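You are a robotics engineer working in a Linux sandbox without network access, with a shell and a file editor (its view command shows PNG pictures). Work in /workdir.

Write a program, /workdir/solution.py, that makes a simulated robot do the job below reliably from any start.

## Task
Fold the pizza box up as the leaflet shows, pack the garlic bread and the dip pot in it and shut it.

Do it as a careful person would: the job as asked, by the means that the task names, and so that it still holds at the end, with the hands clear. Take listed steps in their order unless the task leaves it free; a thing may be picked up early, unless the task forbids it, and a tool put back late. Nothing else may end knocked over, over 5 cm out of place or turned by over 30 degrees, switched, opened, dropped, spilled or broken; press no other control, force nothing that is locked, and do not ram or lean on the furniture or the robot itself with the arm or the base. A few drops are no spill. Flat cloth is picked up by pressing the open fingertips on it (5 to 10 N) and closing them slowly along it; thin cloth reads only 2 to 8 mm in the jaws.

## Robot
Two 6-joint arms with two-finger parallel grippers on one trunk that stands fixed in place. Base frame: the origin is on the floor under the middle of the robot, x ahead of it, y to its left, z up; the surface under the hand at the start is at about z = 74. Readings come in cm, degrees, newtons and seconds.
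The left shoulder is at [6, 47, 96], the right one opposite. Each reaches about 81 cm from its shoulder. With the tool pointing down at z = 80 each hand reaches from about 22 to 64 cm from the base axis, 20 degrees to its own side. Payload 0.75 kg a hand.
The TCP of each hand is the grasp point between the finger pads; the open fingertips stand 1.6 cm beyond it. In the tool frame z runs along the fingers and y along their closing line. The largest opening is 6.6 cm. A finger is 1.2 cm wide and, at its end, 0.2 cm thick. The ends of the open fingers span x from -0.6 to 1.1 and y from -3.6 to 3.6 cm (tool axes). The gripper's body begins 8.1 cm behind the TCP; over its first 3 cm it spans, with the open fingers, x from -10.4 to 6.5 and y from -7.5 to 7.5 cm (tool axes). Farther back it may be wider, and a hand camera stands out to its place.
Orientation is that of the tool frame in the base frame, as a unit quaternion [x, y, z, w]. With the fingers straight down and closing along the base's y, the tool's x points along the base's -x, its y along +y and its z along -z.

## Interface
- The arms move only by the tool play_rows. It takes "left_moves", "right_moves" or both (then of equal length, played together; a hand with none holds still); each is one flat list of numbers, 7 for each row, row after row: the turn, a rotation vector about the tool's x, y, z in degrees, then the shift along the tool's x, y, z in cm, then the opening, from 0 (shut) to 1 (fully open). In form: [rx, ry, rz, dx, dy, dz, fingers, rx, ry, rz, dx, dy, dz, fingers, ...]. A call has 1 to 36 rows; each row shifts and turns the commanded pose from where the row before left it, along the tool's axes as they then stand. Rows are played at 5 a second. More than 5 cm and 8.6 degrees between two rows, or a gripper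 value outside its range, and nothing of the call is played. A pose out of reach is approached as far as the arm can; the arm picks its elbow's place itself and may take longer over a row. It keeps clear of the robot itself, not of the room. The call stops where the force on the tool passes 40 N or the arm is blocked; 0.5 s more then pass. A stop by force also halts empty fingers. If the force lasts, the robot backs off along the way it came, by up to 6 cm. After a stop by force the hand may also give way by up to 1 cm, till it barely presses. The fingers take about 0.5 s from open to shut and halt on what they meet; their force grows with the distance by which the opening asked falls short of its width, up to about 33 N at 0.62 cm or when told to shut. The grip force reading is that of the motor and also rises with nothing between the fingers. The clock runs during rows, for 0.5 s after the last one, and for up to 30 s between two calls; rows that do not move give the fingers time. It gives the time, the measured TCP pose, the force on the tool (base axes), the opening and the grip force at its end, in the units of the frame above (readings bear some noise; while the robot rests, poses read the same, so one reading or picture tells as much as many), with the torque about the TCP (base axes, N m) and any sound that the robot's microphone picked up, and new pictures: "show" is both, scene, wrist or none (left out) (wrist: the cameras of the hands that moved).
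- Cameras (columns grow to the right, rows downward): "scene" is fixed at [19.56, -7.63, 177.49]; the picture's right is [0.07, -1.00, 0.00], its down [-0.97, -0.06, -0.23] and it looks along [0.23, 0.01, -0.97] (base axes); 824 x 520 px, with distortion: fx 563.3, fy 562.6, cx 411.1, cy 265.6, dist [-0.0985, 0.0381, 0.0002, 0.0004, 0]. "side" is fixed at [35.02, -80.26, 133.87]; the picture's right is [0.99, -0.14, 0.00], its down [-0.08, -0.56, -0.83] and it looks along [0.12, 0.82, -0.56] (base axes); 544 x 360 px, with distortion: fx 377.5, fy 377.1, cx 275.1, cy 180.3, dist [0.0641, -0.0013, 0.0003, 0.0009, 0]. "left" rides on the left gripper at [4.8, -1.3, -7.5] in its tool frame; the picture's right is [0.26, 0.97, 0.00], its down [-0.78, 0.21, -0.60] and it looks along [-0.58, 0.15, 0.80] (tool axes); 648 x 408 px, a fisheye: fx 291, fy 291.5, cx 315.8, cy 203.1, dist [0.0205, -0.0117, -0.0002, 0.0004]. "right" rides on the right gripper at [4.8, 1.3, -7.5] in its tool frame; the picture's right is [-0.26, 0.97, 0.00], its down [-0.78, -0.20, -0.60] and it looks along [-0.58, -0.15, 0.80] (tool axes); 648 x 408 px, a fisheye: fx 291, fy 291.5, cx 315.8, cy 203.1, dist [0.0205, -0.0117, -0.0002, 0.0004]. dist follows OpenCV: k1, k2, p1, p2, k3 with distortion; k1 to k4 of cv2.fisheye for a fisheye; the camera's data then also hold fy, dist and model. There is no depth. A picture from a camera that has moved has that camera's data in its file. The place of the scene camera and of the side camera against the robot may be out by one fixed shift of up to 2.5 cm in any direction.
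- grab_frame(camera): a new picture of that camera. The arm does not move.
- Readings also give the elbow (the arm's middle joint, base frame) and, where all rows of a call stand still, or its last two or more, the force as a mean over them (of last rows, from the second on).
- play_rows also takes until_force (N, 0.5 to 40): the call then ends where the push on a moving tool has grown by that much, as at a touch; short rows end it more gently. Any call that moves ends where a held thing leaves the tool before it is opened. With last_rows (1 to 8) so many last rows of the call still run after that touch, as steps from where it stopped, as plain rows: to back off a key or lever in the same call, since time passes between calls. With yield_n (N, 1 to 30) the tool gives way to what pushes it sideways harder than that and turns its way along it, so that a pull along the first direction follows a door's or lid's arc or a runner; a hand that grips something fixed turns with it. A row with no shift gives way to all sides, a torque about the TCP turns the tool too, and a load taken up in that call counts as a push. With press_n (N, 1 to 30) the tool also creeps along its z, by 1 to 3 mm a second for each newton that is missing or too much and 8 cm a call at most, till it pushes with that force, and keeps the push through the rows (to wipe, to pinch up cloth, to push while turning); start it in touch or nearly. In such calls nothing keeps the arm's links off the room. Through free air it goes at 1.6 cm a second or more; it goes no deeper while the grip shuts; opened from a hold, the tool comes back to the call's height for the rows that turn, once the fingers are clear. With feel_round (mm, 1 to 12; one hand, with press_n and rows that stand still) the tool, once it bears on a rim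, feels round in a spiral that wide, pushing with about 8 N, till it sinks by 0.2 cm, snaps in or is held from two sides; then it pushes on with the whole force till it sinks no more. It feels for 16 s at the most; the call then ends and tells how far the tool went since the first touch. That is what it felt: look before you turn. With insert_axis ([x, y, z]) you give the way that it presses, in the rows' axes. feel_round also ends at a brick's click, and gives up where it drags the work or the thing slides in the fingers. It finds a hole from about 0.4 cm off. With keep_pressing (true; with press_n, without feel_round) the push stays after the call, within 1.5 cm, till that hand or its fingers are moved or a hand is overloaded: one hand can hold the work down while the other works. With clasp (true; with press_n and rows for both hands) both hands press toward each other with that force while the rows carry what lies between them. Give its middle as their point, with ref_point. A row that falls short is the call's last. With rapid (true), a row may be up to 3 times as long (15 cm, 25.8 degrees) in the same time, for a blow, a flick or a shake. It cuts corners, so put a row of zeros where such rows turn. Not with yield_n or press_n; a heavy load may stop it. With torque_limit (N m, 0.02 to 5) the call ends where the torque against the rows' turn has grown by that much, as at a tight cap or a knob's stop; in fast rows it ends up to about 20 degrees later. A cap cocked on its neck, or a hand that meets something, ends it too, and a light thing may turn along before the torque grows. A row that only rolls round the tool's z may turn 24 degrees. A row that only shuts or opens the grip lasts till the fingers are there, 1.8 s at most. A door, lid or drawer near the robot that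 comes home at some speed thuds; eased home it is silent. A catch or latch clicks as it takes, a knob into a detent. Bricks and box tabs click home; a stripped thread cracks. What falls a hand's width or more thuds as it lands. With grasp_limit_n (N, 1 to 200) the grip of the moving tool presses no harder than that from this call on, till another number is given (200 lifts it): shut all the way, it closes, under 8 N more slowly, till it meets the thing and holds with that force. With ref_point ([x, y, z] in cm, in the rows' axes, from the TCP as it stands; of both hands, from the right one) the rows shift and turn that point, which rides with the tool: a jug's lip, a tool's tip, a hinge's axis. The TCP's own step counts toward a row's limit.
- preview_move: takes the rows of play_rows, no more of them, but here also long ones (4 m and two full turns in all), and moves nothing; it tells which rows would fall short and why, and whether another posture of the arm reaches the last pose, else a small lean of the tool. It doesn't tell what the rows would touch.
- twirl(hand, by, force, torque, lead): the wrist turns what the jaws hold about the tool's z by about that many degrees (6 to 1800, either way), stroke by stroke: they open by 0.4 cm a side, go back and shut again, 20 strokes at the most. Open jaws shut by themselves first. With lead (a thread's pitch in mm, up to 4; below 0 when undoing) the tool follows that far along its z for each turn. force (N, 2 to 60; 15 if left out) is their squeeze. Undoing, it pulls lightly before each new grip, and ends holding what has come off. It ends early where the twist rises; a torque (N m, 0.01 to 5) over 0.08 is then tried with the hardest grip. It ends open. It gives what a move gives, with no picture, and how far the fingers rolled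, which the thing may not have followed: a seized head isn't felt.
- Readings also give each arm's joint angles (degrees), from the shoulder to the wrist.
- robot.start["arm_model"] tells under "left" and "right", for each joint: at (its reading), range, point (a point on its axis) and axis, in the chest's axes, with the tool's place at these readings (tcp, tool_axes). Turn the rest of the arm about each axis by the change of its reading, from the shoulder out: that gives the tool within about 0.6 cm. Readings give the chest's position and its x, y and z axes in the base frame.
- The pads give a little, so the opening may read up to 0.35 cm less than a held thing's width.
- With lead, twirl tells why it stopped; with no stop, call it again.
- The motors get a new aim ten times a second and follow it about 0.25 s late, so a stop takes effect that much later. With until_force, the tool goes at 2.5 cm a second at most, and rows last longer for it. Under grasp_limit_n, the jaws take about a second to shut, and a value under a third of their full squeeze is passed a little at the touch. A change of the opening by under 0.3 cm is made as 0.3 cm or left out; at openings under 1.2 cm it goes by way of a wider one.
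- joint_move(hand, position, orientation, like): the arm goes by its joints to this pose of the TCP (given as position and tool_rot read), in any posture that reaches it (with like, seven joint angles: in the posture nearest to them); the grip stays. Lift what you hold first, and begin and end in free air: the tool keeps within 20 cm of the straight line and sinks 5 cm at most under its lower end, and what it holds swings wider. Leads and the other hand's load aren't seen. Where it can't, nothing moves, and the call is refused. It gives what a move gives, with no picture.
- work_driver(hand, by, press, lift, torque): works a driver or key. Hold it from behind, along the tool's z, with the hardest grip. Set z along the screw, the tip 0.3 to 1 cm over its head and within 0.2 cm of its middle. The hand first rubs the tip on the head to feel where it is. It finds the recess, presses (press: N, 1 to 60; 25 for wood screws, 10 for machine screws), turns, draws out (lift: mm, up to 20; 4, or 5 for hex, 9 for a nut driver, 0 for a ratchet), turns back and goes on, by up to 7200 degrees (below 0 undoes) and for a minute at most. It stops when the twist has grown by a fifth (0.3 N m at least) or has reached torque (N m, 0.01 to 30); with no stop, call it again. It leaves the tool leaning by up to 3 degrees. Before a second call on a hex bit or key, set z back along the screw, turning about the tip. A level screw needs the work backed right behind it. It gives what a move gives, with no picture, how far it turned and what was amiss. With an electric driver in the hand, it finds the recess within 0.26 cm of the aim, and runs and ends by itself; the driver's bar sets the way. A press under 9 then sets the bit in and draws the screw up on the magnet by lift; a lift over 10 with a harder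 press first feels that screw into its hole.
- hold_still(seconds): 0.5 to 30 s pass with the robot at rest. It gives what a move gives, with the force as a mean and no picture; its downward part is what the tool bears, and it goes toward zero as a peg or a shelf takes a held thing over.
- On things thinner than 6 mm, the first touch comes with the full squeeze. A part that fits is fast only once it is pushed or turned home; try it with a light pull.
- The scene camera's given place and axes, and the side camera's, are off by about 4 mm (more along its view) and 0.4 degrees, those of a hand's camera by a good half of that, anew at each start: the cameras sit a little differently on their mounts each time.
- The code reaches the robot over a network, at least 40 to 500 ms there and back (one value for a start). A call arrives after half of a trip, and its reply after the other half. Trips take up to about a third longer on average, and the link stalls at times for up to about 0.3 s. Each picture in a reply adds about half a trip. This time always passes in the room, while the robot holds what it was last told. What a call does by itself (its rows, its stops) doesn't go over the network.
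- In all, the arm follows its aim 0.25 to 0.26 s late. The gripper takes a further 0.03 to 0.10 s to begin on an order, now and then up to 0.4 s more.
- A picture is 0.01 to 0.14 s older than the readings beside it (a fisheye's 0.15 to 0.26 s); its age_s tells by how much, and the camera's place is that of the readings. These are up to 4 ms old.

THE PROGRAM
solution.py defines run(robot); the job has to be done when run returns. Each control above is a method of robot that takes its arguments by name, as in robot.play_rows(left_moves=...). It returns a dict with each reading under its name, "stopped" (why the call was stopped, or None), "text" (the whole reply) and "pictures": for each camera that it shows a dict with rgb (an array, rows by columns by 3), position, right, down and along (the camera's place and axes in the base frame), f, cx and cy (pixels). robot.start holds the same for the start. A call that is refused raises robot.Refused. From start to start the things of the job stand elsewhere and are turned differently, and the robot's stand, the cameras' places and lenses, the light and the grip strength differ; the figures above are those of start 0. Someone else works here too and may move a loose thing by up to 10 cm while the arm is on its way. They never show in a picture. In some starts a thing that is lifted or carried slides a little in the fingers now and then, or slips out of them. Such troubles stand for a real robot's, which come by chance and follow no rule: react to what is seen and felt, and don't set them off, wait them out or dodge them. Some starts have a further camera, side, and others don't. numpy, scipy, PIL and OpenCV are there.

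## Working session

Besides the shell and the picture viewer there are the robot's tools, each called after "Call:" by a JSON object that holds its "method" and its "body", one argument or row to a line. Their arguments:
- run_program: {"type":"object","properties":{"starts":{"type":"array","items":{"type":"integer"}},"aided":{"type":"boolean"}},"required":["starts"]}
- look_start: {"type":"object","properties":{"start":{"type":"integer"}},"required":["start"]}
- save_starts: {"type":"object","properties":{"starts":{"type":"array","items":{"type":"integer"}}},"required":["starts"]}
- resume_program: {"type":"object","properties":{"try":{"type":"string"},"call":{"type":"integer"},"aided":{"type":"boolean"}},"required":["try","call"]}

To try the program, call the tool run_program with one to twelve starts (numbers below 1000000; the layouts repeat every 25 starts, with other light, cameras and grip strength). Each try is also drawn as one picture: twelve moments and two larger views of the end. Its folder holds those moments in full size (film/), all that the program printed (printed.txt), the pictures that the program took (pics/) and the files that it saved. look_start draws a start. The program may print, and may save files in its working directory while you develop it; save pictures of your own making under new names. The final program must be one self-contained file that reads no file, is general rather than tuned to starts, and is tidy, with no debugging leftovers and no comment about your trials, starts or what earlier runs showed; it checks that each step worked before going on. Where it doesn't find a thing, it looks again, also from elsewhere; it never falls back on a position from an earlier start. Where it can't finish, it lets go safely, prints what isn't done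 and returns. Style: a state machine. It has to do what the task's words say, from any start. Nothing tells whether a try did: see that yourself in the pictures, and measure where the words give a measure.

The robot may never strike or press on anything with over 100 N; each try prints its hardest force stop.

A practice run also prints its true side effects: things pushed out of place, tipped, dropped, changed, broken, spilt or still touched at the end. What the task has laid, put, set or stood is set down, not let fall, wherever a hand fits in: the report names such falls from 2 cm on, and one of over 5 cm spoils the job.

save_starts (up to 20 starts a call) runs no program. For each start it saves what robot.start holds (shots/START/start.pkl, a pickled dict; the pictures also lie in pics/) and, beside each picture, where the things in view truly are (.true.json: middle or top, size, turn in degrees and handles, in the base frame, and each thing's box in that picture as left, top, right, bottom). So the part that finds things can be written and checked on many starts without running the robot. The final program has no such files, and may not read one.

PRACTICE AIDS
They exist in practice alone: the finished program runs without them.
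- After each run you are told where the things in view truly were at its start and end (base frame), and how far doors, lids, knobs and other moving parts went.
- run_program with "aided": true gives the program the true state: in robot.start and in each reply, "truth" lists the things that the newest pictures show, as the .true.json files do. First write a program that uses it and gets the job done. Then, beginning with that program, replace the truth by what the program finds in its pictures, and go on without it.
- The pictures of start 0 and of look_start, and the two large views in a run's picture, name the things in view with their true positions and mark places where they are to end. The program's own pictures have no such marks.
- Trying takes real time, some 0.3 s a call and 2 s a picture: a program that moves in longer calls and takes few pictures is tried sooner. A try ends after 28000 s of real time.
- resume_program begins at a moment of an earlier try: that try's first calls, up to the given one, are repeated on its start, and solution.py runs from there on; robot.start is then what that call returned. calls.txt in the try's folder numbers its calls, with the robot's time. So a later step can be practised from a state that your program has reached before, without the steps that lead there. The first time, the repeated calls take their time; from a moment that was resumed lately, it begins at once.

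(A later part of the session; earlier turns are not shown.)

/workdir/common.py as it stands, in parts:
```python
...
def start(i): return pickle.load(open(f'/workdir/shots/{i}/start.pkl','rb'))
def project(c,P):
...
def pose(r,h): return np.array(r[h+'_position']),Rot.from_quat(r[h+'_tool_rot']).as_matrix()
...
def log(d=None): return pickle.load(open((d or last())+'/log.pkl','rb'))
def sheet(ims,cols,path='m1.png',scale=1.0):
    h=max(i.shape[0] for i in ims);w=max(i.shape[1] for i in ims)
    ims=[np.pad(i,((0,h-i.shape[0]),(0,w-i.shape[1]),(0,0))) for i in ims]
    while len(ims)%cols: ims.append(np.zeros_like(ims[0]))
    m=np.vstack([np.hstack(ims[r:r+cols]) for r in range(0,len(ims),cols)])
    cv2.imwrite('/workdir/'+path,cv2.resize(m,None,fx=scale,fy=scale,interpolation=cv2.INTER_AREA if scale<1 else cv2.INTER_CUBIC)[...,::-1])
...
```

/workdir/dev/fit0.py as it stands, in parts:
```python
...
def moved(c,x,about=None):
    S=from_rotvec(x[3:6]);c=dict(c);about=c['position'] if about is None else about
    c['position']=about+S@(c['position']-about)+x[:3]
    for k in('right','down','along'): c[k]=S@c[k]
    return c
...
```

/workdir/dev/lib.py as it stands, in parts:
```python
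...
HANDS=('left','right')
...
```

View /workdir/m1.png

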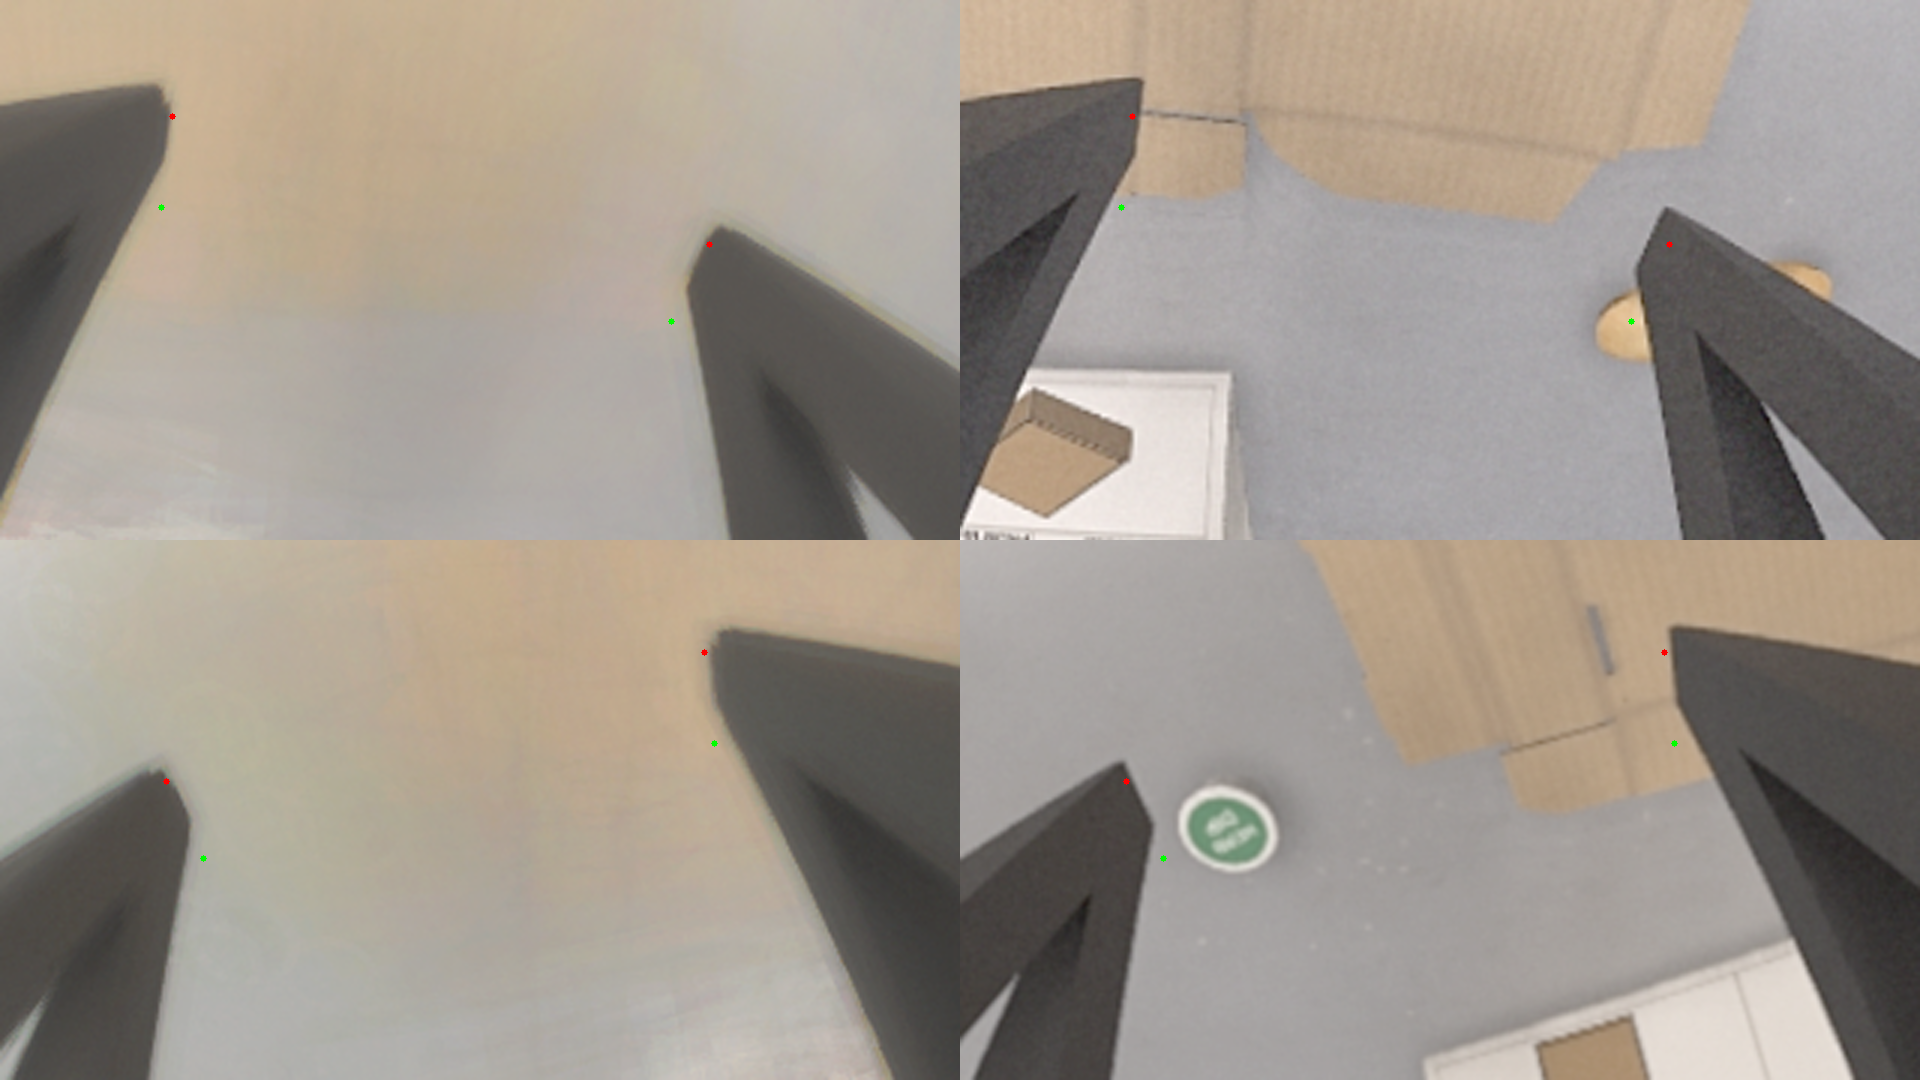

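```bash
cd /workdir; cat > dev/a5.py <<'E'
from fit0 import *
C=[];
for h in HANDS:
    v=[]
    for i in range(40):
        s=start(i);c=dict(s['pictures'][h]);p,R=pose(s,h)
        c['position']=(c['position']-p)@R
        for k in('right','down','along'): c[k]=c[k]@R
        v.append(np.r_[c['position'],c['right'],c['down'],c['along']]);c['w']=s[h+'_gripper_width'];C.append(c)
    print(h,np.mean(v,0).round(4).tolist(),np.std(v,0).round(3).tolist())
def model(m,w=6.6):
    # end edge, inner face's -x edge, outer face's +x edge
    P=[];T=[];N=[]
    for s in(1,-1):
        for t in np.linspace(.2,.8,6): P.append([t*1.0,s*w/2,m[0]+m[5]*t]);T.append([1,0,0]);N.append([0,0,1])
        for t in np.linspace(.3,2,6): P.append([m[1]+m[2]*t,s*w/2,1.6-t]);T.append([m[2],0,-1]);N.append([-1,0,0])
        for t in np.linspace(.3,2,6): P.append([m[3]+m[4]*t,s*(w/2+.15+.41*t),1.6-t]);T.append([m[4],s*.41,-1]);N.append([1,0,0])
    return map(np.array,(P,T,N))
def meas(c,x,m,r):
    P,T,N=model(m,c['w']);cc=moved(c,x);a=project(cc,P);t=project(cc,P+.05*T)-a;t/=np.linalg.norm(t,axis=1)[:,None];n=np.c_[t[:,1],-t[:,0]]
    n*=np.sign(((project(cc,P+0.05*N)-a)*n).sum(1))[:,None]
    s=cv2.GaussianBlur(c['rgb'].astype(np.float32).sum(2),(0,0),.8);k=np.arange(-r-1,r+1.01,.25);q=a[:,None]+k[None,:,None]*n[:,None]
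    I=map_coordinates(s,[q[...,1],q[...,0]],order=1);G=I[:,8:]-I[:,:-8]
    return a+k[4:-4][G.argmax(1)][:,None]*n,n
m=np.array([1.6,0,-.45,1.0,.2,0]);xs=np.zeros((80,6))
for r in(12,8,4,3):
    Ms=[meas(c,x,m,r) for c,x in zip(C,xs)]
    rs=lambda i,x,m:((project(moved(C[i],x),next(model(m,C[i]['w'])))-Ms[i][0])*Ms[i][1]).sum(1)
    for it in range(2):
        m=least_squares(lambda m:np.concatenate([rs(i,xs[i]-xs[i//40*40:i//40*40+40].mean(0),m) for i in range(80)]),m,loss='soft_l1').x
        xs=np.array([least_squares(lambda x:np.r_[rs(i,x,m),x[:3]/.2,x[3:]/.25],np.zeros(6),loss='soft_l1').x for i in range(80)])
    print(m.round(3),xs[:40].mean(0),xs[40:].mean(0),xs.std(0),np.mean([np.abs(rs(i,xs[i],m)).mean() for i in range(80)]))
print(xs[[1,41,8,48]])
E
python3 dev/a5.py
```

```text
left [4.7803, -1.2563, -7.4848, 0.2561, 0.9667, 0.0, -0.7758, 0.2055, -0.5966, -0.5767, 0.1527, 0.8025] [0.053, 0.052, 0.019, 0.001, 0.0, 0.001, 0.001, 0.001, 0.001, 0.001, 0.001, 0.001]
right [4.7664, 1.2789, -7.4705, -0.2561, 0.9667, 0.0002, -0.7757, -0.2053, -0.5968, -0.5768, -0.153, 0.8024] [0.038, 0.04, 0.015, 0.001, 0.0, 0.001, 0.001, 0.001, 0.001, 0.001, 0.001, 0.001]
[ 1.68 -0.18 -0.16  0.88  0.21  0.  ] [-0.03  0.04  0.03  0.13  0.01 -0.07] [ 0.   -0.08  0.06 -0.16  0.01  0.1 ] [0.18 0.15 0.21 0.19 0.04 0.39] 0.6736340308070857
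[ 1.69 -0.16 -0.2   0.88  0.21 -0.01] [-0.03  0.04  0.02  0.14  0.   -0.07] [ 0.   -0.08  0.07 -0.17  0.01  0.1 ] [0.19 0.15 0.23 0.18 0.04 0.25] 0.37094844900328844
[ 1.69 -0.16 -0.2   0.88  0.21 -0.01] [-0.03  0.04  0.02  0.14  0.   -0.07] [ 0.   -0.08  0.07 -0.17  0.01  0.07] [0.19 0.15 0.23 0.18 0.03 0.21] 0.33843034040088094
[ 1.69 -0.16 -0.2   0.88  0.21 -0.01] [-0.03  0.04  0.01  0.15  0.   -0.08] [ 0.   -0.08  0.07 -0.16  0.01  0.07] [0.19 0.15 0.23 0.18 0.03 0.21] 0.3337510190929695
[[-0.47  0.08  0.45  0.27 -0.03 -0.14]
 [-0.16 -0.09  0.05 -0.2  -0.01  0.09]
 [ 0.07  0.24  0.08  0.08  0.06 -0.06]
 [ 0.03 -0.23  0.06 -0.21  0.01  0.25]]
```

```bash
mkdir -p /workdir/src; cd /workdir; cat > src/a_geom.py <<'E'
"""Folds the pizza box, packs the garlic bread and the dip pot in it and shuts it.

Lengths are in cm, angles in degrees, forces in N.
"""
import re

import cv2
import numpy as np
from scipy.ndimage import map_coordinates
from scipy.optimize import least_squares
from scipy.spatial.transform import Rotation

X, Y, Z = np.eye(3)
HANDS = ("left", "right")
TABLE = 74.0
OPENING = 6.6
TIP = np.array([0.36, 0.0, 1.69])    # middle of the fingers' ends, in tool axes
TIP_HALF_WIDTH = 0.52


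class Failed(Exception):
    """A step could not be done."""


# ---------------------------------------------------------------- geometry

def unit(v):
    v = np.asarray(v, float)
    return v / np.linalg.norm(v)


def cross(a, b):
    return np.array([a[1] * b[2] - a[2] * b[1], a[2] * b[0] - a[0] * b[2], a[0] * b[1] - a[1] * b[0]])


def turn(vector):
    """Rotation matrix of a rotation vector."""
    return cv2.Rodrigues(np.radians(np.asarray(vector, float)))[0]


def turn_vector(matrix):
    return np.degrees(Rotation.from_matrix(matrix).as_rotvec())


def sin(angle):
    return np.sin(np.radians(angle))


def cos(angle):
    return np.cos(np.radians(angle))


def tool_axes(z, x):
    """Tool orientation with the fingers along z and the hand camera towards x."""
    z = unit(z)
    x = unit(x - np.dot(x, z) * z)
    return np.stack([x, cross(z, x), z], 1)


DOWN = tool_axes(-Z, -X)


E
cat > src/b_arm.py <<'E'
# ---------------------------------------------------------------- arms

JOINTS = [0, 1, 3, 4, 5, 6]                                   # the entries of a joint reading that move
STIFFNESS = np.radians([500.0, 170.0, 330.0, 70.0, 90.0, 30.0])   # N m per degree
FRICTION = np.array([0.15, 0.43, 0.40, 0.20, 0.30, 0.24])     # lag of an unloaded joint
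FRICTION_PER_LOAD = np.array([0.0, 0.09, 0.0, 0.0, 0.0, 0.0])
SAG_PER_LOAD = np.array([0.0, -0.18, -0.11, -1.0, -0.4, 0.0])


class Kinematics:
    def __init__(self, model, chest):
        self.zero = np.array(model["at"])[JOINTS]
        self.points = np.array(model["point"])[JOINTS] + chest
        self.axes = np.array([unit(model["axis"][j]) for j in JOINTS])
        self.limits = np.array(model["range"])[JOINTS]
        self.tcp = np.array(model["tcp"]) + chest
        self.tool = Rotation.from_matrix(np.array(model["tool_axes"]).T).as_matrix()

    def chain(self, q):
        """TCP, tool axes, and a point and the axis of each joint."""
        R, t, points, axes = np.eye(3), np.zeros(3), [], []
        for axis, point, change in zip(self.axes, self.points, q - self.zero):
            points.append(R @ point + t)
            axes.append(R @ axis)
            S = turn(axis * change)
            t, R = t + R @ (point - S @ point), R @ S
        return R @ self.tcp + t, R @ self.tool, np.array(points), np.array(axes)

    def pose(self, q):
        return self.chain(q)[:2]

    def solve(self, p, R, q):
        """Joint angles near q for a TCP pose, or None."""
        for _ in range(40):
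            at, S, points, axes = self.chain(q)
            error = np.r_[p - at, 20 * np.radians(turn_vector(R @ S.T))]
            if np.linalg.norm(error) < 0.003:
                inside = np.all((q > self.limits[:, 0] + 1) & (q < self.limits[:, 1] - 1))
                return q if inside else None
            J = np.c_[np.cross(axes, at - points), 20 * axes].T
            step = np.degrees(np.linalg.solve(J.T @ J + 0.05 * np.eye(6), J.T @ error))
            q = q + step * min(1.0, 15 / np.abs(step).max())
        return None

    def torques(self, q, force):
        """Joint torques of the arm's own weight, and those that give a force at the fingertips."""
        p, R, points, axes = self.chain(q)
        masses = (((points[1] + points[2]) / 2, 7.8, 2), ((points[2] + points[4]) / 2, 6.9, 3), (p - 11 * R[:, 2], 8.8, 6))
        weight = np.zeros(6)
        for place, newtons, carried in masses:
            weight[:carried] -= newtons * np.cross(axes, place - points)[:carried, 2] / 100
        return weight, np.cross(axes, p + R @ TIP - points) @ force / 100


class Pose:
    """A goal of a hand: where the middle of the fingertips is, the tool axes, the opening and the push."""

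    def __init__(self, tip, R, width, force=(0, 0, 0)):
        self.tip, self.R, self.width, self.force = np.asarray(tip, float), R, width, np.asarray(force, float)

    def but(self, by=(0, 0, 0), **changes):
        fields = dict(tip=self.tip + by, R=self.R, width=self.width, force=self.force)
        return Pose(**{**fields, **changes})

    def towards(self, other, t):
        R = self.R @ turn(t * turn_vector(self.R.T @ other.R))
        return Pose(self.tip + t * (other.tip - self.tip), R, self.width + t * (other.width - self.width),
                    self.force + t * (other.force - self.force))


class Arm:
    """One arm: takes true fingertip poses and makes up for joint offsets, sag and friction."""

    def __init__(self, name, start):
        self.name = name
        self.side = 1 if name == "left" else -1
        self.kin = Kinematics(start["arm_model"][name], np.array(start["chest position"]))
        self.offset = np.zeros(6)        # true joint angles less their readings
        self.trim = np.zeros((2, 6))     # learnt extra lag, running backwards and forwards
        self.way = np.ones(6)
        self.read(start)
        self.rest()

    def read(self, reply):
        self.q = np.array(reply[self.name + "_joint angles"])[JOINTS]
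        self.width = reply[self.name + "_gripper_width"]
        self.reading = (np.array(reply[self.name + "_position"]),
                        Rotation.from_quat(reply[self.name + "_tool_rot"]).as_matrix())

    def rest(self):
        """Take the present place as goal and command."""
        self.command, self.aim, self.sent, self.goal = self.reading, self.q, self.q, self.now()

    def now(self):
        p, R = self.kin.pose(self.q + self.offset)
        return Pose(p + R @ TIP, R, self.width)

    def joints_for(self, pose, near):
        q = self.kin.solve(pose.tip - pose.R @ TIP, pose.R, near + self.offset)
        return None if q is None else q - self.offset

    def lag(self, q, way, force):
        weight, push = self.kin.torques(q, force)
        trim = np.where(way > 0, self.trim[1], self.trim[0])
        return (FRICTION + FRICTION_PER_LOAD * np.abs(weight)) * way + SAG_PER_LOAD * weight + trim + push / STIFFNESS

    def path(self, waypoints, step, swing):
        poses, last = [], self.goal
        for goal in waypoints:
            size = max(np.linalg.norm(goal.tip - last.tip) / step, np.linalg.norm(turn_vector(last.R.T @ goal.R)) / swing)
            n = max(1, int(np.ceil(size - 1e-6)))
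            poses += [last.towards(goal, (i + 1) / n) for i in range(n)]
            last = goal
        return poses

    def plan(self, poses):
        """For each pose: itself, its joint angles, the joints' directions and the angles to ask for."""
        rows, q, way, turned_at = [], self.aim, self.way, self.aim
        for pose in poses:
            q = self.joints_for(pose, q)
            if q is None:
                raise Failed(f"the {self.name} hand does not reach {np.round(pose.tip, 1)}")
            way = np.where((q - turned_at) * way < -0.08, -way, way)
            turned_at = np.where((q - turned_at) * way > 0, q, turned_at)
            rows.append((pose, q, way, q + self.lag(q, way, pose.force)))
        return rows

    def learn(self, before):
        """After a move through free air: note how far each joint that moved has lagged."""
        moved = (self.q - before) * self.way > 0.25
        surprise = np.clip(self.sent - self.q - self.lag(self.aim, self.way, np.zeros(3)), -0.8, 0.8)
        gain = np.array([0.5, 0.8, 0.7, 0.4, 0.4, 0.4])
        for row, sign in enumerate((-1, 1)):
            self.trim[row] += moved * gain * surprise * np.where(self.way == sign, 1.0, 0.3)


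class Rig:
    """Both arms and the cameras."""

    def __init__(self, robot):
        self.robot = robot
        self.arms = {name: Arm(name, robot.start) for name in HANDS}
        self.cameras = list(robot.start["pictures"])
        self.heard = ""

    def take(self, reply):
        for arm in self.arms.values():
            arm.read(reply)
        self.heard += reply["text"]
        return reply

    def jump(self, arm, pose):
        """Go by the joints; this also tells the exact commanded pose."""
        p = pose.tip - pose.R @ TIP
        self.take(self.robot.joint_move(hand=arm.name, position=p.tolist(),
                                        orientation=Rotation.from_matrix(pose.R).as_quat().tolist()))
        arm.rest()
        arm.command, arm.goal.width = (p, pose.R), arm.width

    def move(self, paths, step=3.5, swing=7.5, free=False, **options):
        """Play the waypoints of one or both arms together. False if the robot stopped on the way."""
        plans = {arm: arm.plan(arm.path(way, step, swing)) for arm, way in paths.items()}
        return self.play(plans, free, options)

    def play(self, plans, free, options):
        count = max(len(plan) for plan in plans.values())
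        rows, commands = [], {arm: arm.command for arm in plans}
        for i in range(count):
            steps = {arm: plan[min(i, len(plan) - 1)] for arm, plan in plans.items()}
            ends = {arm: arm.kin.pose(step[3]) for arm, step in steps.items()}
            shifts = {arm: ends[arm][0] - commands[arm][0] for arm in plans}
            turns = {arm: turn_vector(commands[arm][1].T @ ends[arm][1]) for arm in plans}
            parts = 1 + int(max(max(np.linalg.norm(shifts[a]) / 4.9, np.linalg.norm(turns[a]) / 8.5) for a in plans))
            for _ in range(parts):
                row = {}
                for arm, step in steps.items():
                    p, R = commands[arm]
                    opening = min(1.0, max(0.0, step[0].width / OPENING))
                    commands[arm] = (p + shifts[arm] / parts, R @ turn(turns[arm] / parts))
                    row[arm] = ([*(turns[arm] / parts), *(R.T @ shifts[arm] / parts), opening], step, commands[arm])
                rows.append(row)
        before = {arm: arm.q for arm in plans}
        for first in range(0, len(rows), 36):
            chunk = rows[first:first + 36]
            moves = {arm.name + "_moves": [float(v) for row in chunk for v in row[arm][0]] for arm in plans}
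            reply = self.take(self.robot.play_rows(**moves, **options))
            stop = reply["stopped"] and re.search(r"row (\d+)", reply["stopped"])
            last = chunk[min(int(stop.group(1)), len(chunk)) - 1] if stop else chunk[-1]
            for arm in plans:
                (arm.goal, arm.aim, arm.way, arm.sent), arm.command = last[arm][1:]
            if reply["stopped"]:
                self.stopped(reply["stopped"], plans)
                return False
        if free:
            for arm in plans:
                arm.learn(before[arm])
        return True

    def stopped(self, why, arms):
        print("stopped:", why)
        for arm in arms:
            width = arm.goal.width
            arm.rest()
            arm.goal.width = width

    def settle(self, *arms, within=0.12):
        """In free air: correct what is left of the error."""
        for _ in range(3):
            plans = {}
            for arm in arms:
                if np.linalg.norm(arm.now().tip - arm.goal.tip) > within:
                    error = arm.aim - arm.q
                    way = np.where(np.abs(error) > 0.11, np.sign(error), arm.way)
                    sent = np.where(way == arm.way, arm.sent + error * (error * way > 0.06), arm.aim + arm.lag(arm.aim, way, np.zeros(3)))
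                    plans[arm] = [(arm.goal, arm.aim, way, sent)]
            if not plans:
                break
            self.play(plans, True, {})

    def picture(self, camera):
        picture = self.robot.grab_frame(camera=camera)["pictures"][camera]
        return View(camera, picture, self.arms.get(camera))


E
cat > src/c_see.py <<'E'
# ---------------------------------------------------------------- cameras

class Camera:
    def __init__(self, data, position, axes):
        self.data, self.position, self.axes = data, position, axes

    def moved(self, shift, rotation):
        return Camera(self.data, self.position + shift, turn(rotation) @ self.axes)

    def project(self, points):
        """Pixels of points; those behind the camera land far outside the picture."""
        local = (points - self.position) @ self.axes
        x, y, z = local[..., 0], local[..., 1], local[..., 2]
        k = self.data["dist"]
        if self.data["model"] == "fisheye":
            r = np.hypot(x, y) + 1e-9
            t = np.minimum(np.arctan2(r, z), 1.6)
            s = t * t
            scale = t * (1 + s * (k[0] + s * (k[1] + s * (k[2] + s * k[3])))) / r
            a, b = x * scale, y * scale
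        else:
            x, y = np.clip(x / np.maximum(z, 1e-3), -1.4, 1.4), np.clip(y / np.maximum(z, 1e-3), -1.4, 1.4)
            s = x * x + y * y
            scale = 1 + s * (k[0] + s * (k[1] + s * k[4]))
            a = x * scale + 2 * k[2] * x * y + k[3] * (s + 2 * x * x)
            b = y * scale + k[2] * (s + 2 * y * y) + 2 * k[3] * x * y
        return np.stack([self.data["f"] * a + self.data["cx"], self.data["fy"] * b + self.data["cy"]], -1)

    def normals(self, points, tangents, outwards):
        """Pixels of points on edges, and the edges' outward normals in the picture."""
        at = self.project(points)
        t = self.project(points + 0.05 * tangents) - at
        n = np.c_[t[:, 1], -t[:, 0]] / (np.linalg.norm(t, axis=1)[:, None] + 1e-9)
        return at, n * np.where(((self.project(points + 0.05 * outwards) - at) * n).sum(1) < 0, -1, 1)[:, None]


def sample(image, pixels, outside=0.0):
    return map_coordinates(image, [pixels[..., 1], pixels[..., 0]], order=1, cval=outside)


def peaks(response, offsets):
    """Place and height of the highest point of each row, and whether it lies inside the row."""
    i, j = np.arange(len(response)), response.argmax(1)
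    k = np.clip(j, 1, response.shape[1] - 2)
    a, b, c = response[i, k - 1], response[i, k], response[i, k + 1]
    fine = np.clip(0.5 * (a - c) / (a - 2 * b + c - 1e-9), -0.5, 0.5)
    return offsets[k] + fine * (offsets[1] - offsets[0]), b, j == k


class View:
    """A picture with the pose that the robot gives for it."""

    def __init__(self, name, picture, arm):
        self.name, self.arm, self.rgb = name, arm, picture["rgb"]
        data = {key: picture[key] for key in ("f", "fy", "cx", "cy", "dist", "model")}
        axes = np.stack([picture["right"], picture["down"], picture["along"]], 1)
        self.given = Camera(data, np.array(picture["position"], float), Rotation.from_matrix(axes).as_matrix())
        if arm:
            self.q, self.width = arm.q, arm.width
            p, R = arm.kin.pose(arm.q)
            self.mount = Camera(data, (self.given.position - p) @ R, R.T @ self.given.axes)
        self.smooth = cv2.GaussianBlur(self.rgb.astype(np.float32), (0, 0), 0.8)
        self.balance(np.ones(3))

    def balance(self, grey):
        """Brightness and brownness of each pixel, given the colour of something grey."""
        self.colour = self.smooth * (grey.mean() / grey).astype(np.float32)
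        self.light = self.colour.sum(2)
        self.brown = (self.colour[..., 0] - self.colour[..., 2]) / (self.light + 20)

    def camera(self, error):
        """The true camera; error is its shift and turn, followed for a hand camera by the joint offsets."""
        if not self.arm:
            return self.given.moved(error[:3], error[3:6])
        p, R = self.arm.kin.pose(self.q + error[6:])
        mount = self.mount.moved(error[:3], error[3:6])
        return Camera(mount.data, p + R @ mount.position, R @ mount.axes)

    def table_colour(self, camera, centre):
        """Median colour of the bare table round a place."""
        x, y = np.meshgrid(np.arange(-10, 22, 1.0), np.arange(-45, 45, 1.0))
        pixels = camera.project(np.stack([centre[0] + x, centre[1] + y, np.full(x.shape, TABLE)], -1).reshape(-1, 3))
        colours = np.stack([sample(self.smooth[..., c], pixels) for c in range(3)], 1)
        light = colours.sum(1)
        if np.count_nonzero(light > 30) < 100:
            return None
        colours = colours[light > 0.55 * np.percentile(light[light > 30], 80)]
        warmth = (colours[:, 0] - colours[:, 2]) / colours.sum(1)
        return np.median(colours[warmth < np.percentile(warmth, 10) + 0.04], 0)


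# ---------------------------------------------------------------- the flat blank and calibration

CARD = 0.3
HALF_OUTLINE = [(0, -19.97), (3.3, -19.97), (3.4, -20.27), (6.9, -20.27), (7.0, -19.97), (8.65, -19.97), (8.8, -15.3),
                (9.4, -15.35), (13.0, -15.35), (13.85, -13.5), (14.04, -9.3), (14.04, 9.3), (13.85, 13.1), (13.0, 14.95),
                (9.4, 14.95), (9.0, 15.2), (10.9, 16.3), (12.84, 19.7), (12.84, 30.65), (8.8, 32.25), (8.75, 32.87),
                (8.14, 32.87), (7.24, 37.02), (0, 37.02)]
OUTLINE = np.array(HALF_OUTLINE + [(-u, v) for u, v in HALF_OUTLINE[::-1]], float)


def edge_points(polygon, spacing):
    """Points along the longer edges of an anticlockwise polygon, with their outward normals."""
    points, normals = [], []
    for a, b in zip(polygon, np.roll(polygon, -1, 0)):
        length = np.linalg.norm(b - a)
        if length > 1.5:
            d = (b - a) / length
            for s in np.arange(0.4, length - 0.39, spacing):
                points.append([*(a + s * d), 0])
                normals.append([d[1], -d[0], 0])
    return np.array(points), np.array(normals)


OUTLINE_POINTS, OUTLINE_NORMALS = edge_points(OUTLINE, 0.6)


def on_table(place, points):
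    """Points of the blank in the base frame; place is its x, y and turn."""
    return points @ turn(Z * place[2]).T + [place[0], place[1], TABLE]


def table_map(view, camera, layer, cell, height=TABLE + CARD):
    """A layer of a picture laid on the table top. Rows run along x from 0, columns along y from -80."""
    x, y = np.meshgrid(np.arange(0, 90, cell), np.arange(-80, 80, cell), indexing="ij")
    pixels = camera.project(np.stack([x, y, np.full(x.shape, height)], -1)).astype(np.float32)
    return cv2.remap(layer, pixels[..., 0], pixels[..., 1], cv2.INTER_LINEAR)


def match_blank(view, camera, turns, near=None):
    """Where the blank's shape fits the brown of a picture best: its place and the fit."""
    cell, half = 0.5, 84
    lit = view.light > 0.4 * np.percentile(view.light, 75)
    evidence = table_map(view, camera, (np.clip((view.brown - 0.1) / 0.06, -1, 1) * lit).astype(np.float32), cell)
    evidence = np.pad(evidence, half)
    if near is not None:
        i, j = int(near[0] / cell), int((near[1] + 80) / cell)
        corner = np.maximum([i - 10, j - 10], 0)
        evidence = evidence[corner[0]:i + 11 + 2 * half, corner[1]:j + 11 + 2 * half]
    else:
        corner = np.zeros(2)
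    best = (-np.inf, None)
    for angle in turns:
        shape = np.zeros((2 * half + 1, 2 * half + 1), np.uint8)
        corners = OUTLINE @ turn(Z * angle)[:2, :2].T / cell + half
        cv2.fillPoly(shape, [np.round(corners[:, ::-1] * 16).astype(np.int32)], 1, shift=4)
        pattern = 2.0 * shape.astype(np.float32) - cv2.dilate(shape, np.ones((11, 11), np.uint8))
        _, score, _, (j, i) = cv2.minMaxLoc(cv2.matchTemplate(evidence, pattern, cv2.TM_CCORR))
        if score / np.abs(pattern).sum() > best[0]:
            best = (score / np.abs(pattern).sum(), np.array([(i + corner[0]) * cell, (j + corner[1]) * cell - 80, angle]))
    return best[1], best[0]


def outline_edges(view, camera, place, reach):
    """Points of the blank's outline, with the pixels and normals of the edges found near them."""
    points, outwards = on_table(place, OUTLINE_POINTS), OUTLINE_NORMALS @ turn(Z * place[2]).T
    lift = np.outer(((camera.position - points) * outwards).sum(1) < 0, Z) * CARD
    at, n = camera.normals(points + lift, np.cross(Z, outwards), outwards)
    offsets = np.arange(-reach - 4, reach + 4.01, 0.5)
    line = at[:, None] + offsets[None, :, None] * n[:, None]
    brown, light = sample(view.brown, line), sample(view.light, line)
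    response = brown[:, 5:-11] - brown[:, 11:-5]
    response[(light[:, 16:] < 0.55 * light[:, :-16]) | (brown[:, :-16] < 0.09)] = 0
    offset, height, inside = peaks(response, offsets[8:-8])
    good = inside & (height > 0.05)
    return (OUTLINE_POINTS + lift)[good], (at + offset[:, None] * n)[good], n[good]


def edge_misfit(camera, points, pixels, normals):
    return ((camera.project(points) - pixels) * normals).sum(1)


def finger_outline(width):
    """Points, tangents and outward directions of the edges near the fingertips, in tool axes."""
    rows = []
    for s in (1, -1):
        for t in np.linspace(0.3, 2.0, 6):
            rows.append(([0.1 + 0.3 * t, s * width / 2, TIP[2]], X, Z))
            rows.append(([-0.16 - 0.2 * t, s * width / 2, 1.6 - t], [-0.2, 0, -1], -X))
            rows.append(([0.88 + 0.21 * t, s * (width / 2 + 0.15 + 0.41 * t), 1.6 - t], [0.21, s * 0.41, -1], X))
    return [np.array(column, float) for column in zip(*rows)]


def finger_edges(view, error, reach):
    points, tangents, outwards = finger_outline(view.width)
    at, n = view.mount.moved(error[:3], error[3:6]).normals(points, tangents, outwards)
    offsets = np.arange(-reach - 1, reach + 1.01, 0.25)
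    light = sample(view.light, at[:, None] + offsets[None, :, None] * n[:, None])
    offset, height, good = peaks(light[:, 8:] - light[:, :-8], offsets[4:-4])
    good &= height > 25
    return points[good], (at + offset[:, None] * n)[good], n[good]


def align_view(view, camera, place):
    """The outline's edges in one view, found by shifting and turning that view's camera alone."""
    seen, _ = match_blank(view, camera, place[2] + np.arange(-9, 9.1, 1.5), near=place)
    x = np.zeros(6)
    for reach in (16, 10, 6, 3):
        points, pixels, normals = outline_edges(view, camera.moved(x[:3], x[3:]), seen, reach)
        world = on_table(seen, points)
        x = least_squares(lambda x: np.r_[edge_misfit(camera.moved(x[:3], x[3:]), world, pixels, normals), x[:3], x[3:] / 3],
                          x, loss="cauchy", f_scale=max(0.7, reach / 6), max_nfev=15).x
    return points, pixels, normals


SPREAD = {"hand": np.r_[[0.25] * 3, [0.25] * 3, 0.6, 0.4, 0.4, 1.5, 0.8, 3.0], "fixed": np.r_[[1.5] * 3, [0.4] * 3]}


def calibrate(views, place):
    """Find the blank's place and each camera's errors together, from views of the flat blank.

    Returns the place, the errors by camera and the share of the edges that fit."""
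    spread = {v.name: SPREAD["hand" if v.arm else "fixed"] for v in views}
    ends = np.cumsum([3] + [len(s) for s in spread.values()])
    slots = {name: slice(a, b) for name, a, b in zip(spread, ends, ends[1:])}
    x = np.r_[place, np.zeros(ends[-1] - 3)]
    for reach in (None, 6, 3, 3):
        if reach:
            edges = [outline_edges(v, v.camera(x[slots[v.name]]), x[:3], reach) for v in views]
        else:
            edges = [align_view(v, v.camera(x[slots[v.name]]), place) for v in views]
        fingers = [(v, finger_edges(v, x[slots[v.name]], reach or 14)) for v in views if v.arm and v.width > 6]

        def misfit(x):
            parts = [edge_misfit(v.camera(x[slots[v.name]]), on_table(x[:3], e[0]), *e[1:]) for v, e in zip(views, edges)]
            parts += [edge_misfit(v.mount.moved(*x[slots[v.name]][:6].reshape(2, 3)), *e) for v, e in fingers]
            return np.concatenate(parts)

        def cost(x):
            e, scale = misfit(x), 1.0 if reach else 3.0
            soft = np.sign(e) * scale * np.sqrt(np.log1p((e / scale) ** 2))
            return np.r_[soft / 3, x[3:] / np.concatenate(list(spread.values()))]

        x = least_squares(cost, x, max_nfev=12).x
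    return x[:3], {name: x[slot] for name, slot in slots.items()}, np.mean(np.abs(misfit(x)) < 1.2)


E
cat > dev/tools.py <<'E'
# ---- dev tools
import pickle, glob, time
np.set_printoptions(precision=2, suppress=True, linewidth=200)
class Spy:
    def __init__(s,r): s.r=r; s.n=0; s.truth={t['name']:t for t in r.start.get('truth') or []}; s.Refused=r.Refused; s.start=r.start; s.pics=[]; s.time=0; s.tag=''
    def __getattr__(s,a):
        f=getattr(s.r,a)
        def call(**k):
            s.n+=1; r=f(**k); s.last=r if 'time' in r else s.__dict__.get('last'); s.time=r.get('time',s.time)
            s.truth.update({t['name']:t for t in r.get('truth') or []})
            for c,p in (r.get('pictures') or {}).items(): s.pics.append(dict(n=s.n,tag=s.tag,cam=c,pic=p,truth=dict(s.truth),r={k:v for k,v in (s.last or s.start).items() if k not in('pictures','truth','text','arm_model')}))
            for l in r['text'].split('\n'):
                if any(w in l for w in('sound','heard','click','thud')): print('   SOUND',s.n,l[:120])
            return r
        return call
SHORT={'left side':'Ls','right side':'Rs','left front ear':'Lfe','right front ear':'Rfe','left back ear':'Lbe','right back ear':'Rbe','front wall':'fw','wall top':'wt','inner wall':'iw','back wall':'bw','lid':'lid','left lid wing':'Lw','right lid wing':'Rw','lid flap':'fl'}
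def angles(spy):
    T=spy.truth
    if 'pizza box' not in T: return ''
    b=T['pizza box']
    return ' '.join(f"{v}={T['pizza box '+k]['now']:.0f}" for k,v in SHORT.items() if 'pizza box '+k in T and abs(T['pizza box '+k]['now'])>0.6)+f" box={b['centre']} {b['yaw']:.0f} t{b['tilt']}"
def ckpt(job,name):
    spy=job.rig.robot; job.rig.robot=None
    pickle.dump((spy.n,spy.truth,job),open(f'ck_{name}.pkl','wb')); job.rig.robot=spy; print('CKPT',name,spy.n)
class Unp(pickle.Unpickler):
    def find_class(s,m,n): return globals()[n] if n in globals() and isinstance(globals()[n],type) and 'numpy' not in m else super().find_class(m,n)
def load(robot,run,name):
    n,truth,job=Unp(open(glob.glob(f'/workdir/runs/{run}*/ck_{name}.pkl')[0],'rb')).load()
    spy=Spy(robot); spy.n=n; spy.truth=truth; job.rig.robot=spy; return job
def dump(spy): pickle.dump(spy.pics,open('log.pkl','wb'))
E
cat > dev/e4.py <<'E'
class J: pass
def run(robot):
    spy=Spy(robot); rig=Rig(spy); job=J(); job.rig=rig; t0=time.process_time()
    for a in rig.arms.values(): rig.jump(a,Pose([28,a.side*52,104],DOWN,6.6))
    views=[rig.picture(c) for c in rig.cameras if c not in HANDS]
    def bal(v,centre):
        g=v.table_colour(v.given,centre)
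        if g is not None: v.balance(g)
    for v in views: bal(v,[42,0])
    place,score=match_blank(views[0],views[0].given,np.r_[-60:61:3,120:241:3]); print('coarse',place,score,angles(spy))
    mid=on_table(place,np.array([0,8.,0]))
    for k in range(5):
      for a in rig.arms.values():
        s=a.side
        dx,dy,h,z,x=[(-4,20,26,(0,-.1,-1),(-1,-.2,0)),(-6,16,16,(0,-.6,-1),(-1,.5,0)),(-8,17,20,(.1,-.7,-1),(-.2,1,0)),(2,22,14,(.2,-.3,-1),(.6,1,0)),(-10,24,22,(.4,-.2,-1),(-1,1,0))][k]
        m=np.array([1,s,1]); job.__dict__.setdefault('w',{})[a]=[Pose([40+dx,mid[1]+s*dy,TABLE+h],tool_axes(m*z,-m*x*[1,1,1]*-1),6.6)]
      rig.move(job.w,free=True)
      for a in rig.arms.values():
        print(a.name,a.now().tip-a.goal.tip,a.q.round()); v=rig.picture(a.name); bal(v,place); views.append(v)
    t1=time.process_time(); place,err,share=calibrate(views,place); print(place,share,time.process_time()-t1)
    for k,e in err.items(): print(k,e)
    for a in rig.arms.values(): a.offset=err[a.name][6:]; a.goal=a.now()
    job.place,job.err=place,err; del job.w
    ckpt(job,'cal'); dump(spy)
E
cat src/[a-c]_*.py dev/tools.py dev/e4.py > solution.py
```

```text
(no output)
```

Call:
{"method": "run_program", "body": {
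  "starts": [1],
  "aided": true
}}

```text
start 1: the program crashed; ended at 18 s after 19 calls; force stops 0; side effects: none; picture: runs/011_start1/film.png
truly, at the start (base frame, cm): pizza box middle [38.6, -1.4, 74.1], turned 7.0 degrees; garlic bread middle [56.6, 39.3, 75.2], turned 115.0 degrees; pizza box inside top [38.5, -1.2, 74.3], turned 7.0 degrees; dip pot middle [41.4, -38.5, 75.1], turned 73.0 degrees; pizza box back wall middle [37.0, 10.6, 74.1], turned to -0.0 degrees (shut 90.0, open 0.0); pizza box left back ear middle [25.5, 9.0, 74.1], turned to 0.0 degrees (shut 90.0, open 0.0); pizza box lid middle [35.5, 22.1, 74.1], turned to 0.0 degrees (shut 90.0, open 0.0); pizza box left lid wing middle [24.9, 21.1, 74.1], turned to 0.0 degrees (shut 90.0, open 0.0); pizza box right back ear middle [48.5, 12.1, 74.1], turned to 0.0 degrees (shut 90.0, open 0.0); pizza box left side middle [27.0, -2.9, 74.1], turned to 0.0 degrees (shut 90.0, open 0.0); pizza box left front ear middle [28.7, -15.1, 74.1], turned to -0.0 degrees (shut 90.0, open 0.0); pizza box right lid wing middle [46.0, 23.8, 74.1], turned to 0.0 degrees (shut 90.0, open 0.0); pizza box front wall middle [40.1, -13.4, 74.1], turned to -0.0 degrees (shut 90.0, open 0.0); pizza box wall top middle [40.5, -16.2, 74.1], turned to -0.0 degrees (shut 90.0, open 0.0); pizza box inner wall middle [40.9, -18.9, 74.1], turned to 0.0 degrees (shut 90.0, open 0.0); pizza box right side middle [50.1, 0.1, 74.1], turned to 0.0 degrees (shut 90.0, open 0.0)
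truly, at the end (base frame, cm): pizza box middle [38.6, -1.4, 74.1], turned 7.0 degrees; garlic bread middle [56.6, 39.3, 75.2], turned 115.0 degrees; pizza box inside top [38.5, -1.2, 74.3], turned 7.0 degrees; dip pot middle [41.4, -38.5, 75.1], turned 73.0 degrees; pizza box left front ear middle [28.7, -15.1, 74.1], turned to -0.0 degrees (shut 90.0, open 0.0); pizza box lid flap middle [34.0, 33.2, 74.1], turned to 0.0 degrees (shut 90.0, open 0.0); pizza box lid middle [35.5, 22.1, 74.1], turned to 0.0 degrees (shut 90.0, open 0.0); pizza box left lid wing middle [24.9, 21.1, 74.1], turned to 0.0 degrees (shut 90.0, open 0.0); pizza box wall top middle [40.5, -16.2, 74.1], turned to -0.0 degrees (shut 90.0, open 0.0); pizza box inner wall middle [40.9, -18.9, 74.1], turned to 0.0 degrees (shut 90.0, open 0.0); pizza box front wall middle [40.1, -13.4, 74.1], turned to -0.0 degrees (shut 90.0, open 0.0); pizza box left side middle [27.0, -2.9, 74.1], turned to 0.0 degrees (shut 90.0, open 0.0); pizza box right lid wing middle [46.0, 23.8, 74.1], turned to 0.0 degrees (shut 90.0, open 0.0); pizza box back wall middle [37.0, 10.6, 74.1], turned to -0.0 degrees (shut 90.0, open 0.0); pizza box left back ear middle [25.5, 9.0, 74.1], turned to 0.0 degrees (shut 90.0, open 0.0); pizza box right front ear middle [51.7, -12.1, 74.1], turned to -0.0 degrees (shut 90.0, open 0.0)
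truly, parts that move: pizza box back wall turns from 90 (shut) to 0 (open) degrees: -0 at the start, -0 to -0 on the way, -0 at the end; pizza box left back ear turns from 90 (shut) to 0 (open) degrees: 0 at the start, 0 to 0 on the way, 0 at the end; pizza box lid turns from 90 (shut) to 0 (open) degrees: 0 at the start, 0 to 0 on the way, 0 at the end; pizza box left lid wing turns from 90 (shut) to 0 (open) degrees: 0 at the start, 0 to 0 on the way, 0 at the end; pizza box right back ear turns from 90 (shut) to 0 (open) degrees: 0 at the start, 0 to 0 on the way, 0 at the end; pizza box left side turns from 90 (shut) to 0 (open) degrees: 0 at the start, 0 to 0 on the way, 0 at the end; pizza box left front ear turns from 90 (shut) to 0 (open) degrees: -0 at the start, -0 to -0 on the way, -0 at the end; pizza box right lid wing turns from 90 (shut) to 0 (open) degrees: 0 at the start, 0 to 0 on the way, 0 at the end
coarse [39. -2.  9.] 0.83237904  box=[38.6, -1.4, 74.1] 7 t0
left [ 0.14 -0.22 -0.05] [32.  1. 98.  5. 78. 43.]
right [-0.11 -0.1  -0.12] [45. 14. 80.  4. 82. 56.]
left [-0.02 -0.    0.22] [ 26.   2. 123.  38.  47. -21.]
right [0.03 0.01 0.09] [ 42.  13. 107.  33.  43.  -2.]
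left [-0.   -0.01 -0.09] [ 26.  -9. 129.  41.  47. -77.]
right [ 0.06  0.09 -0.11] [ 44.   3. 115.  35.  38. -57.]
left [-0.32  0.01 -0.23] [  23.    7.  118.   17.   41. -111.]
right [ 0.15 -0.01 -0.02] [ 38.  17. 102.   9.  42. -90.]
left [0.22 0.12 0.1 ] [ 39. -25. 134.  -7.  48.  -4.]
right [-0.   -0.02  0.1 ] [ 57.  -8. 118. -16.  49.  19.]
[38.77 -1.69  7.51] 0.8706976744186047 4.123052565
scene [-0.01  0.36 -0.9   0.07 -0.   -0.3 ]
side [ 0.32  0.45 -0.03  0.16 -0.06 -0.1 ]
left [-0.41  0.03  0.41 -0.08  0.01 -0.11 -0.42 -0.23  0.01  1.74 -0.21  0.72]
right [-0.11 -0.07 -0.    0.09 -0.06  0.15  0.46 -0.14  0.52 -2.3  -0.77 -0.05]
Traceback (most recent call last):
  File "solution.py", line 577, in run
    ckpt(job,'cal'); dump(spy)
    ~~~~^^^^^^^^^^^
  File "solution.py", line 547, in ckpt
    pickle.dump((spy.n,spy.truth,job),open(f'ck_{name}.pkl','wb')); job.rig.robot=spy; print('CKPT',name,spy.n)
    ~~~~~~~~~~~^^^^^^^^^^^^^^^^^^^^^^^^^^^^^^^^^^^^^^^^^^^^^^^^^^^
_pickle.PicklingError: Can't pickle <class '<run_path>.J'>: import of module '<run_path>' failed
```

```bash
cd /workdir; python3 -c "
from common import *
sheet([e['pic']['rgb'] for e in log() if e['cam'] in('left','right')],4,scale=.6)"
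```

```text
Traceback (most recent call last):
  File "<string>", line 3, in <module>
    sheet([e['pic']['rgb'] for e in log() if e['cam'] in('left','right')],4,scale=.6)
                                    ~~~^^
  File "/workdir/common.py", line 36, in log
    def log(d=None): return pickle.load(open((d or last())+'/log.pkl','rb'))
                                        ~~~~^^^^^^^^^^^^^^^^^^^^^^^^^^^^^^^
FileNotFoundError: [Errno 2] No such file or directory: '/workdir/runs/011_start1/log.pkl'
```

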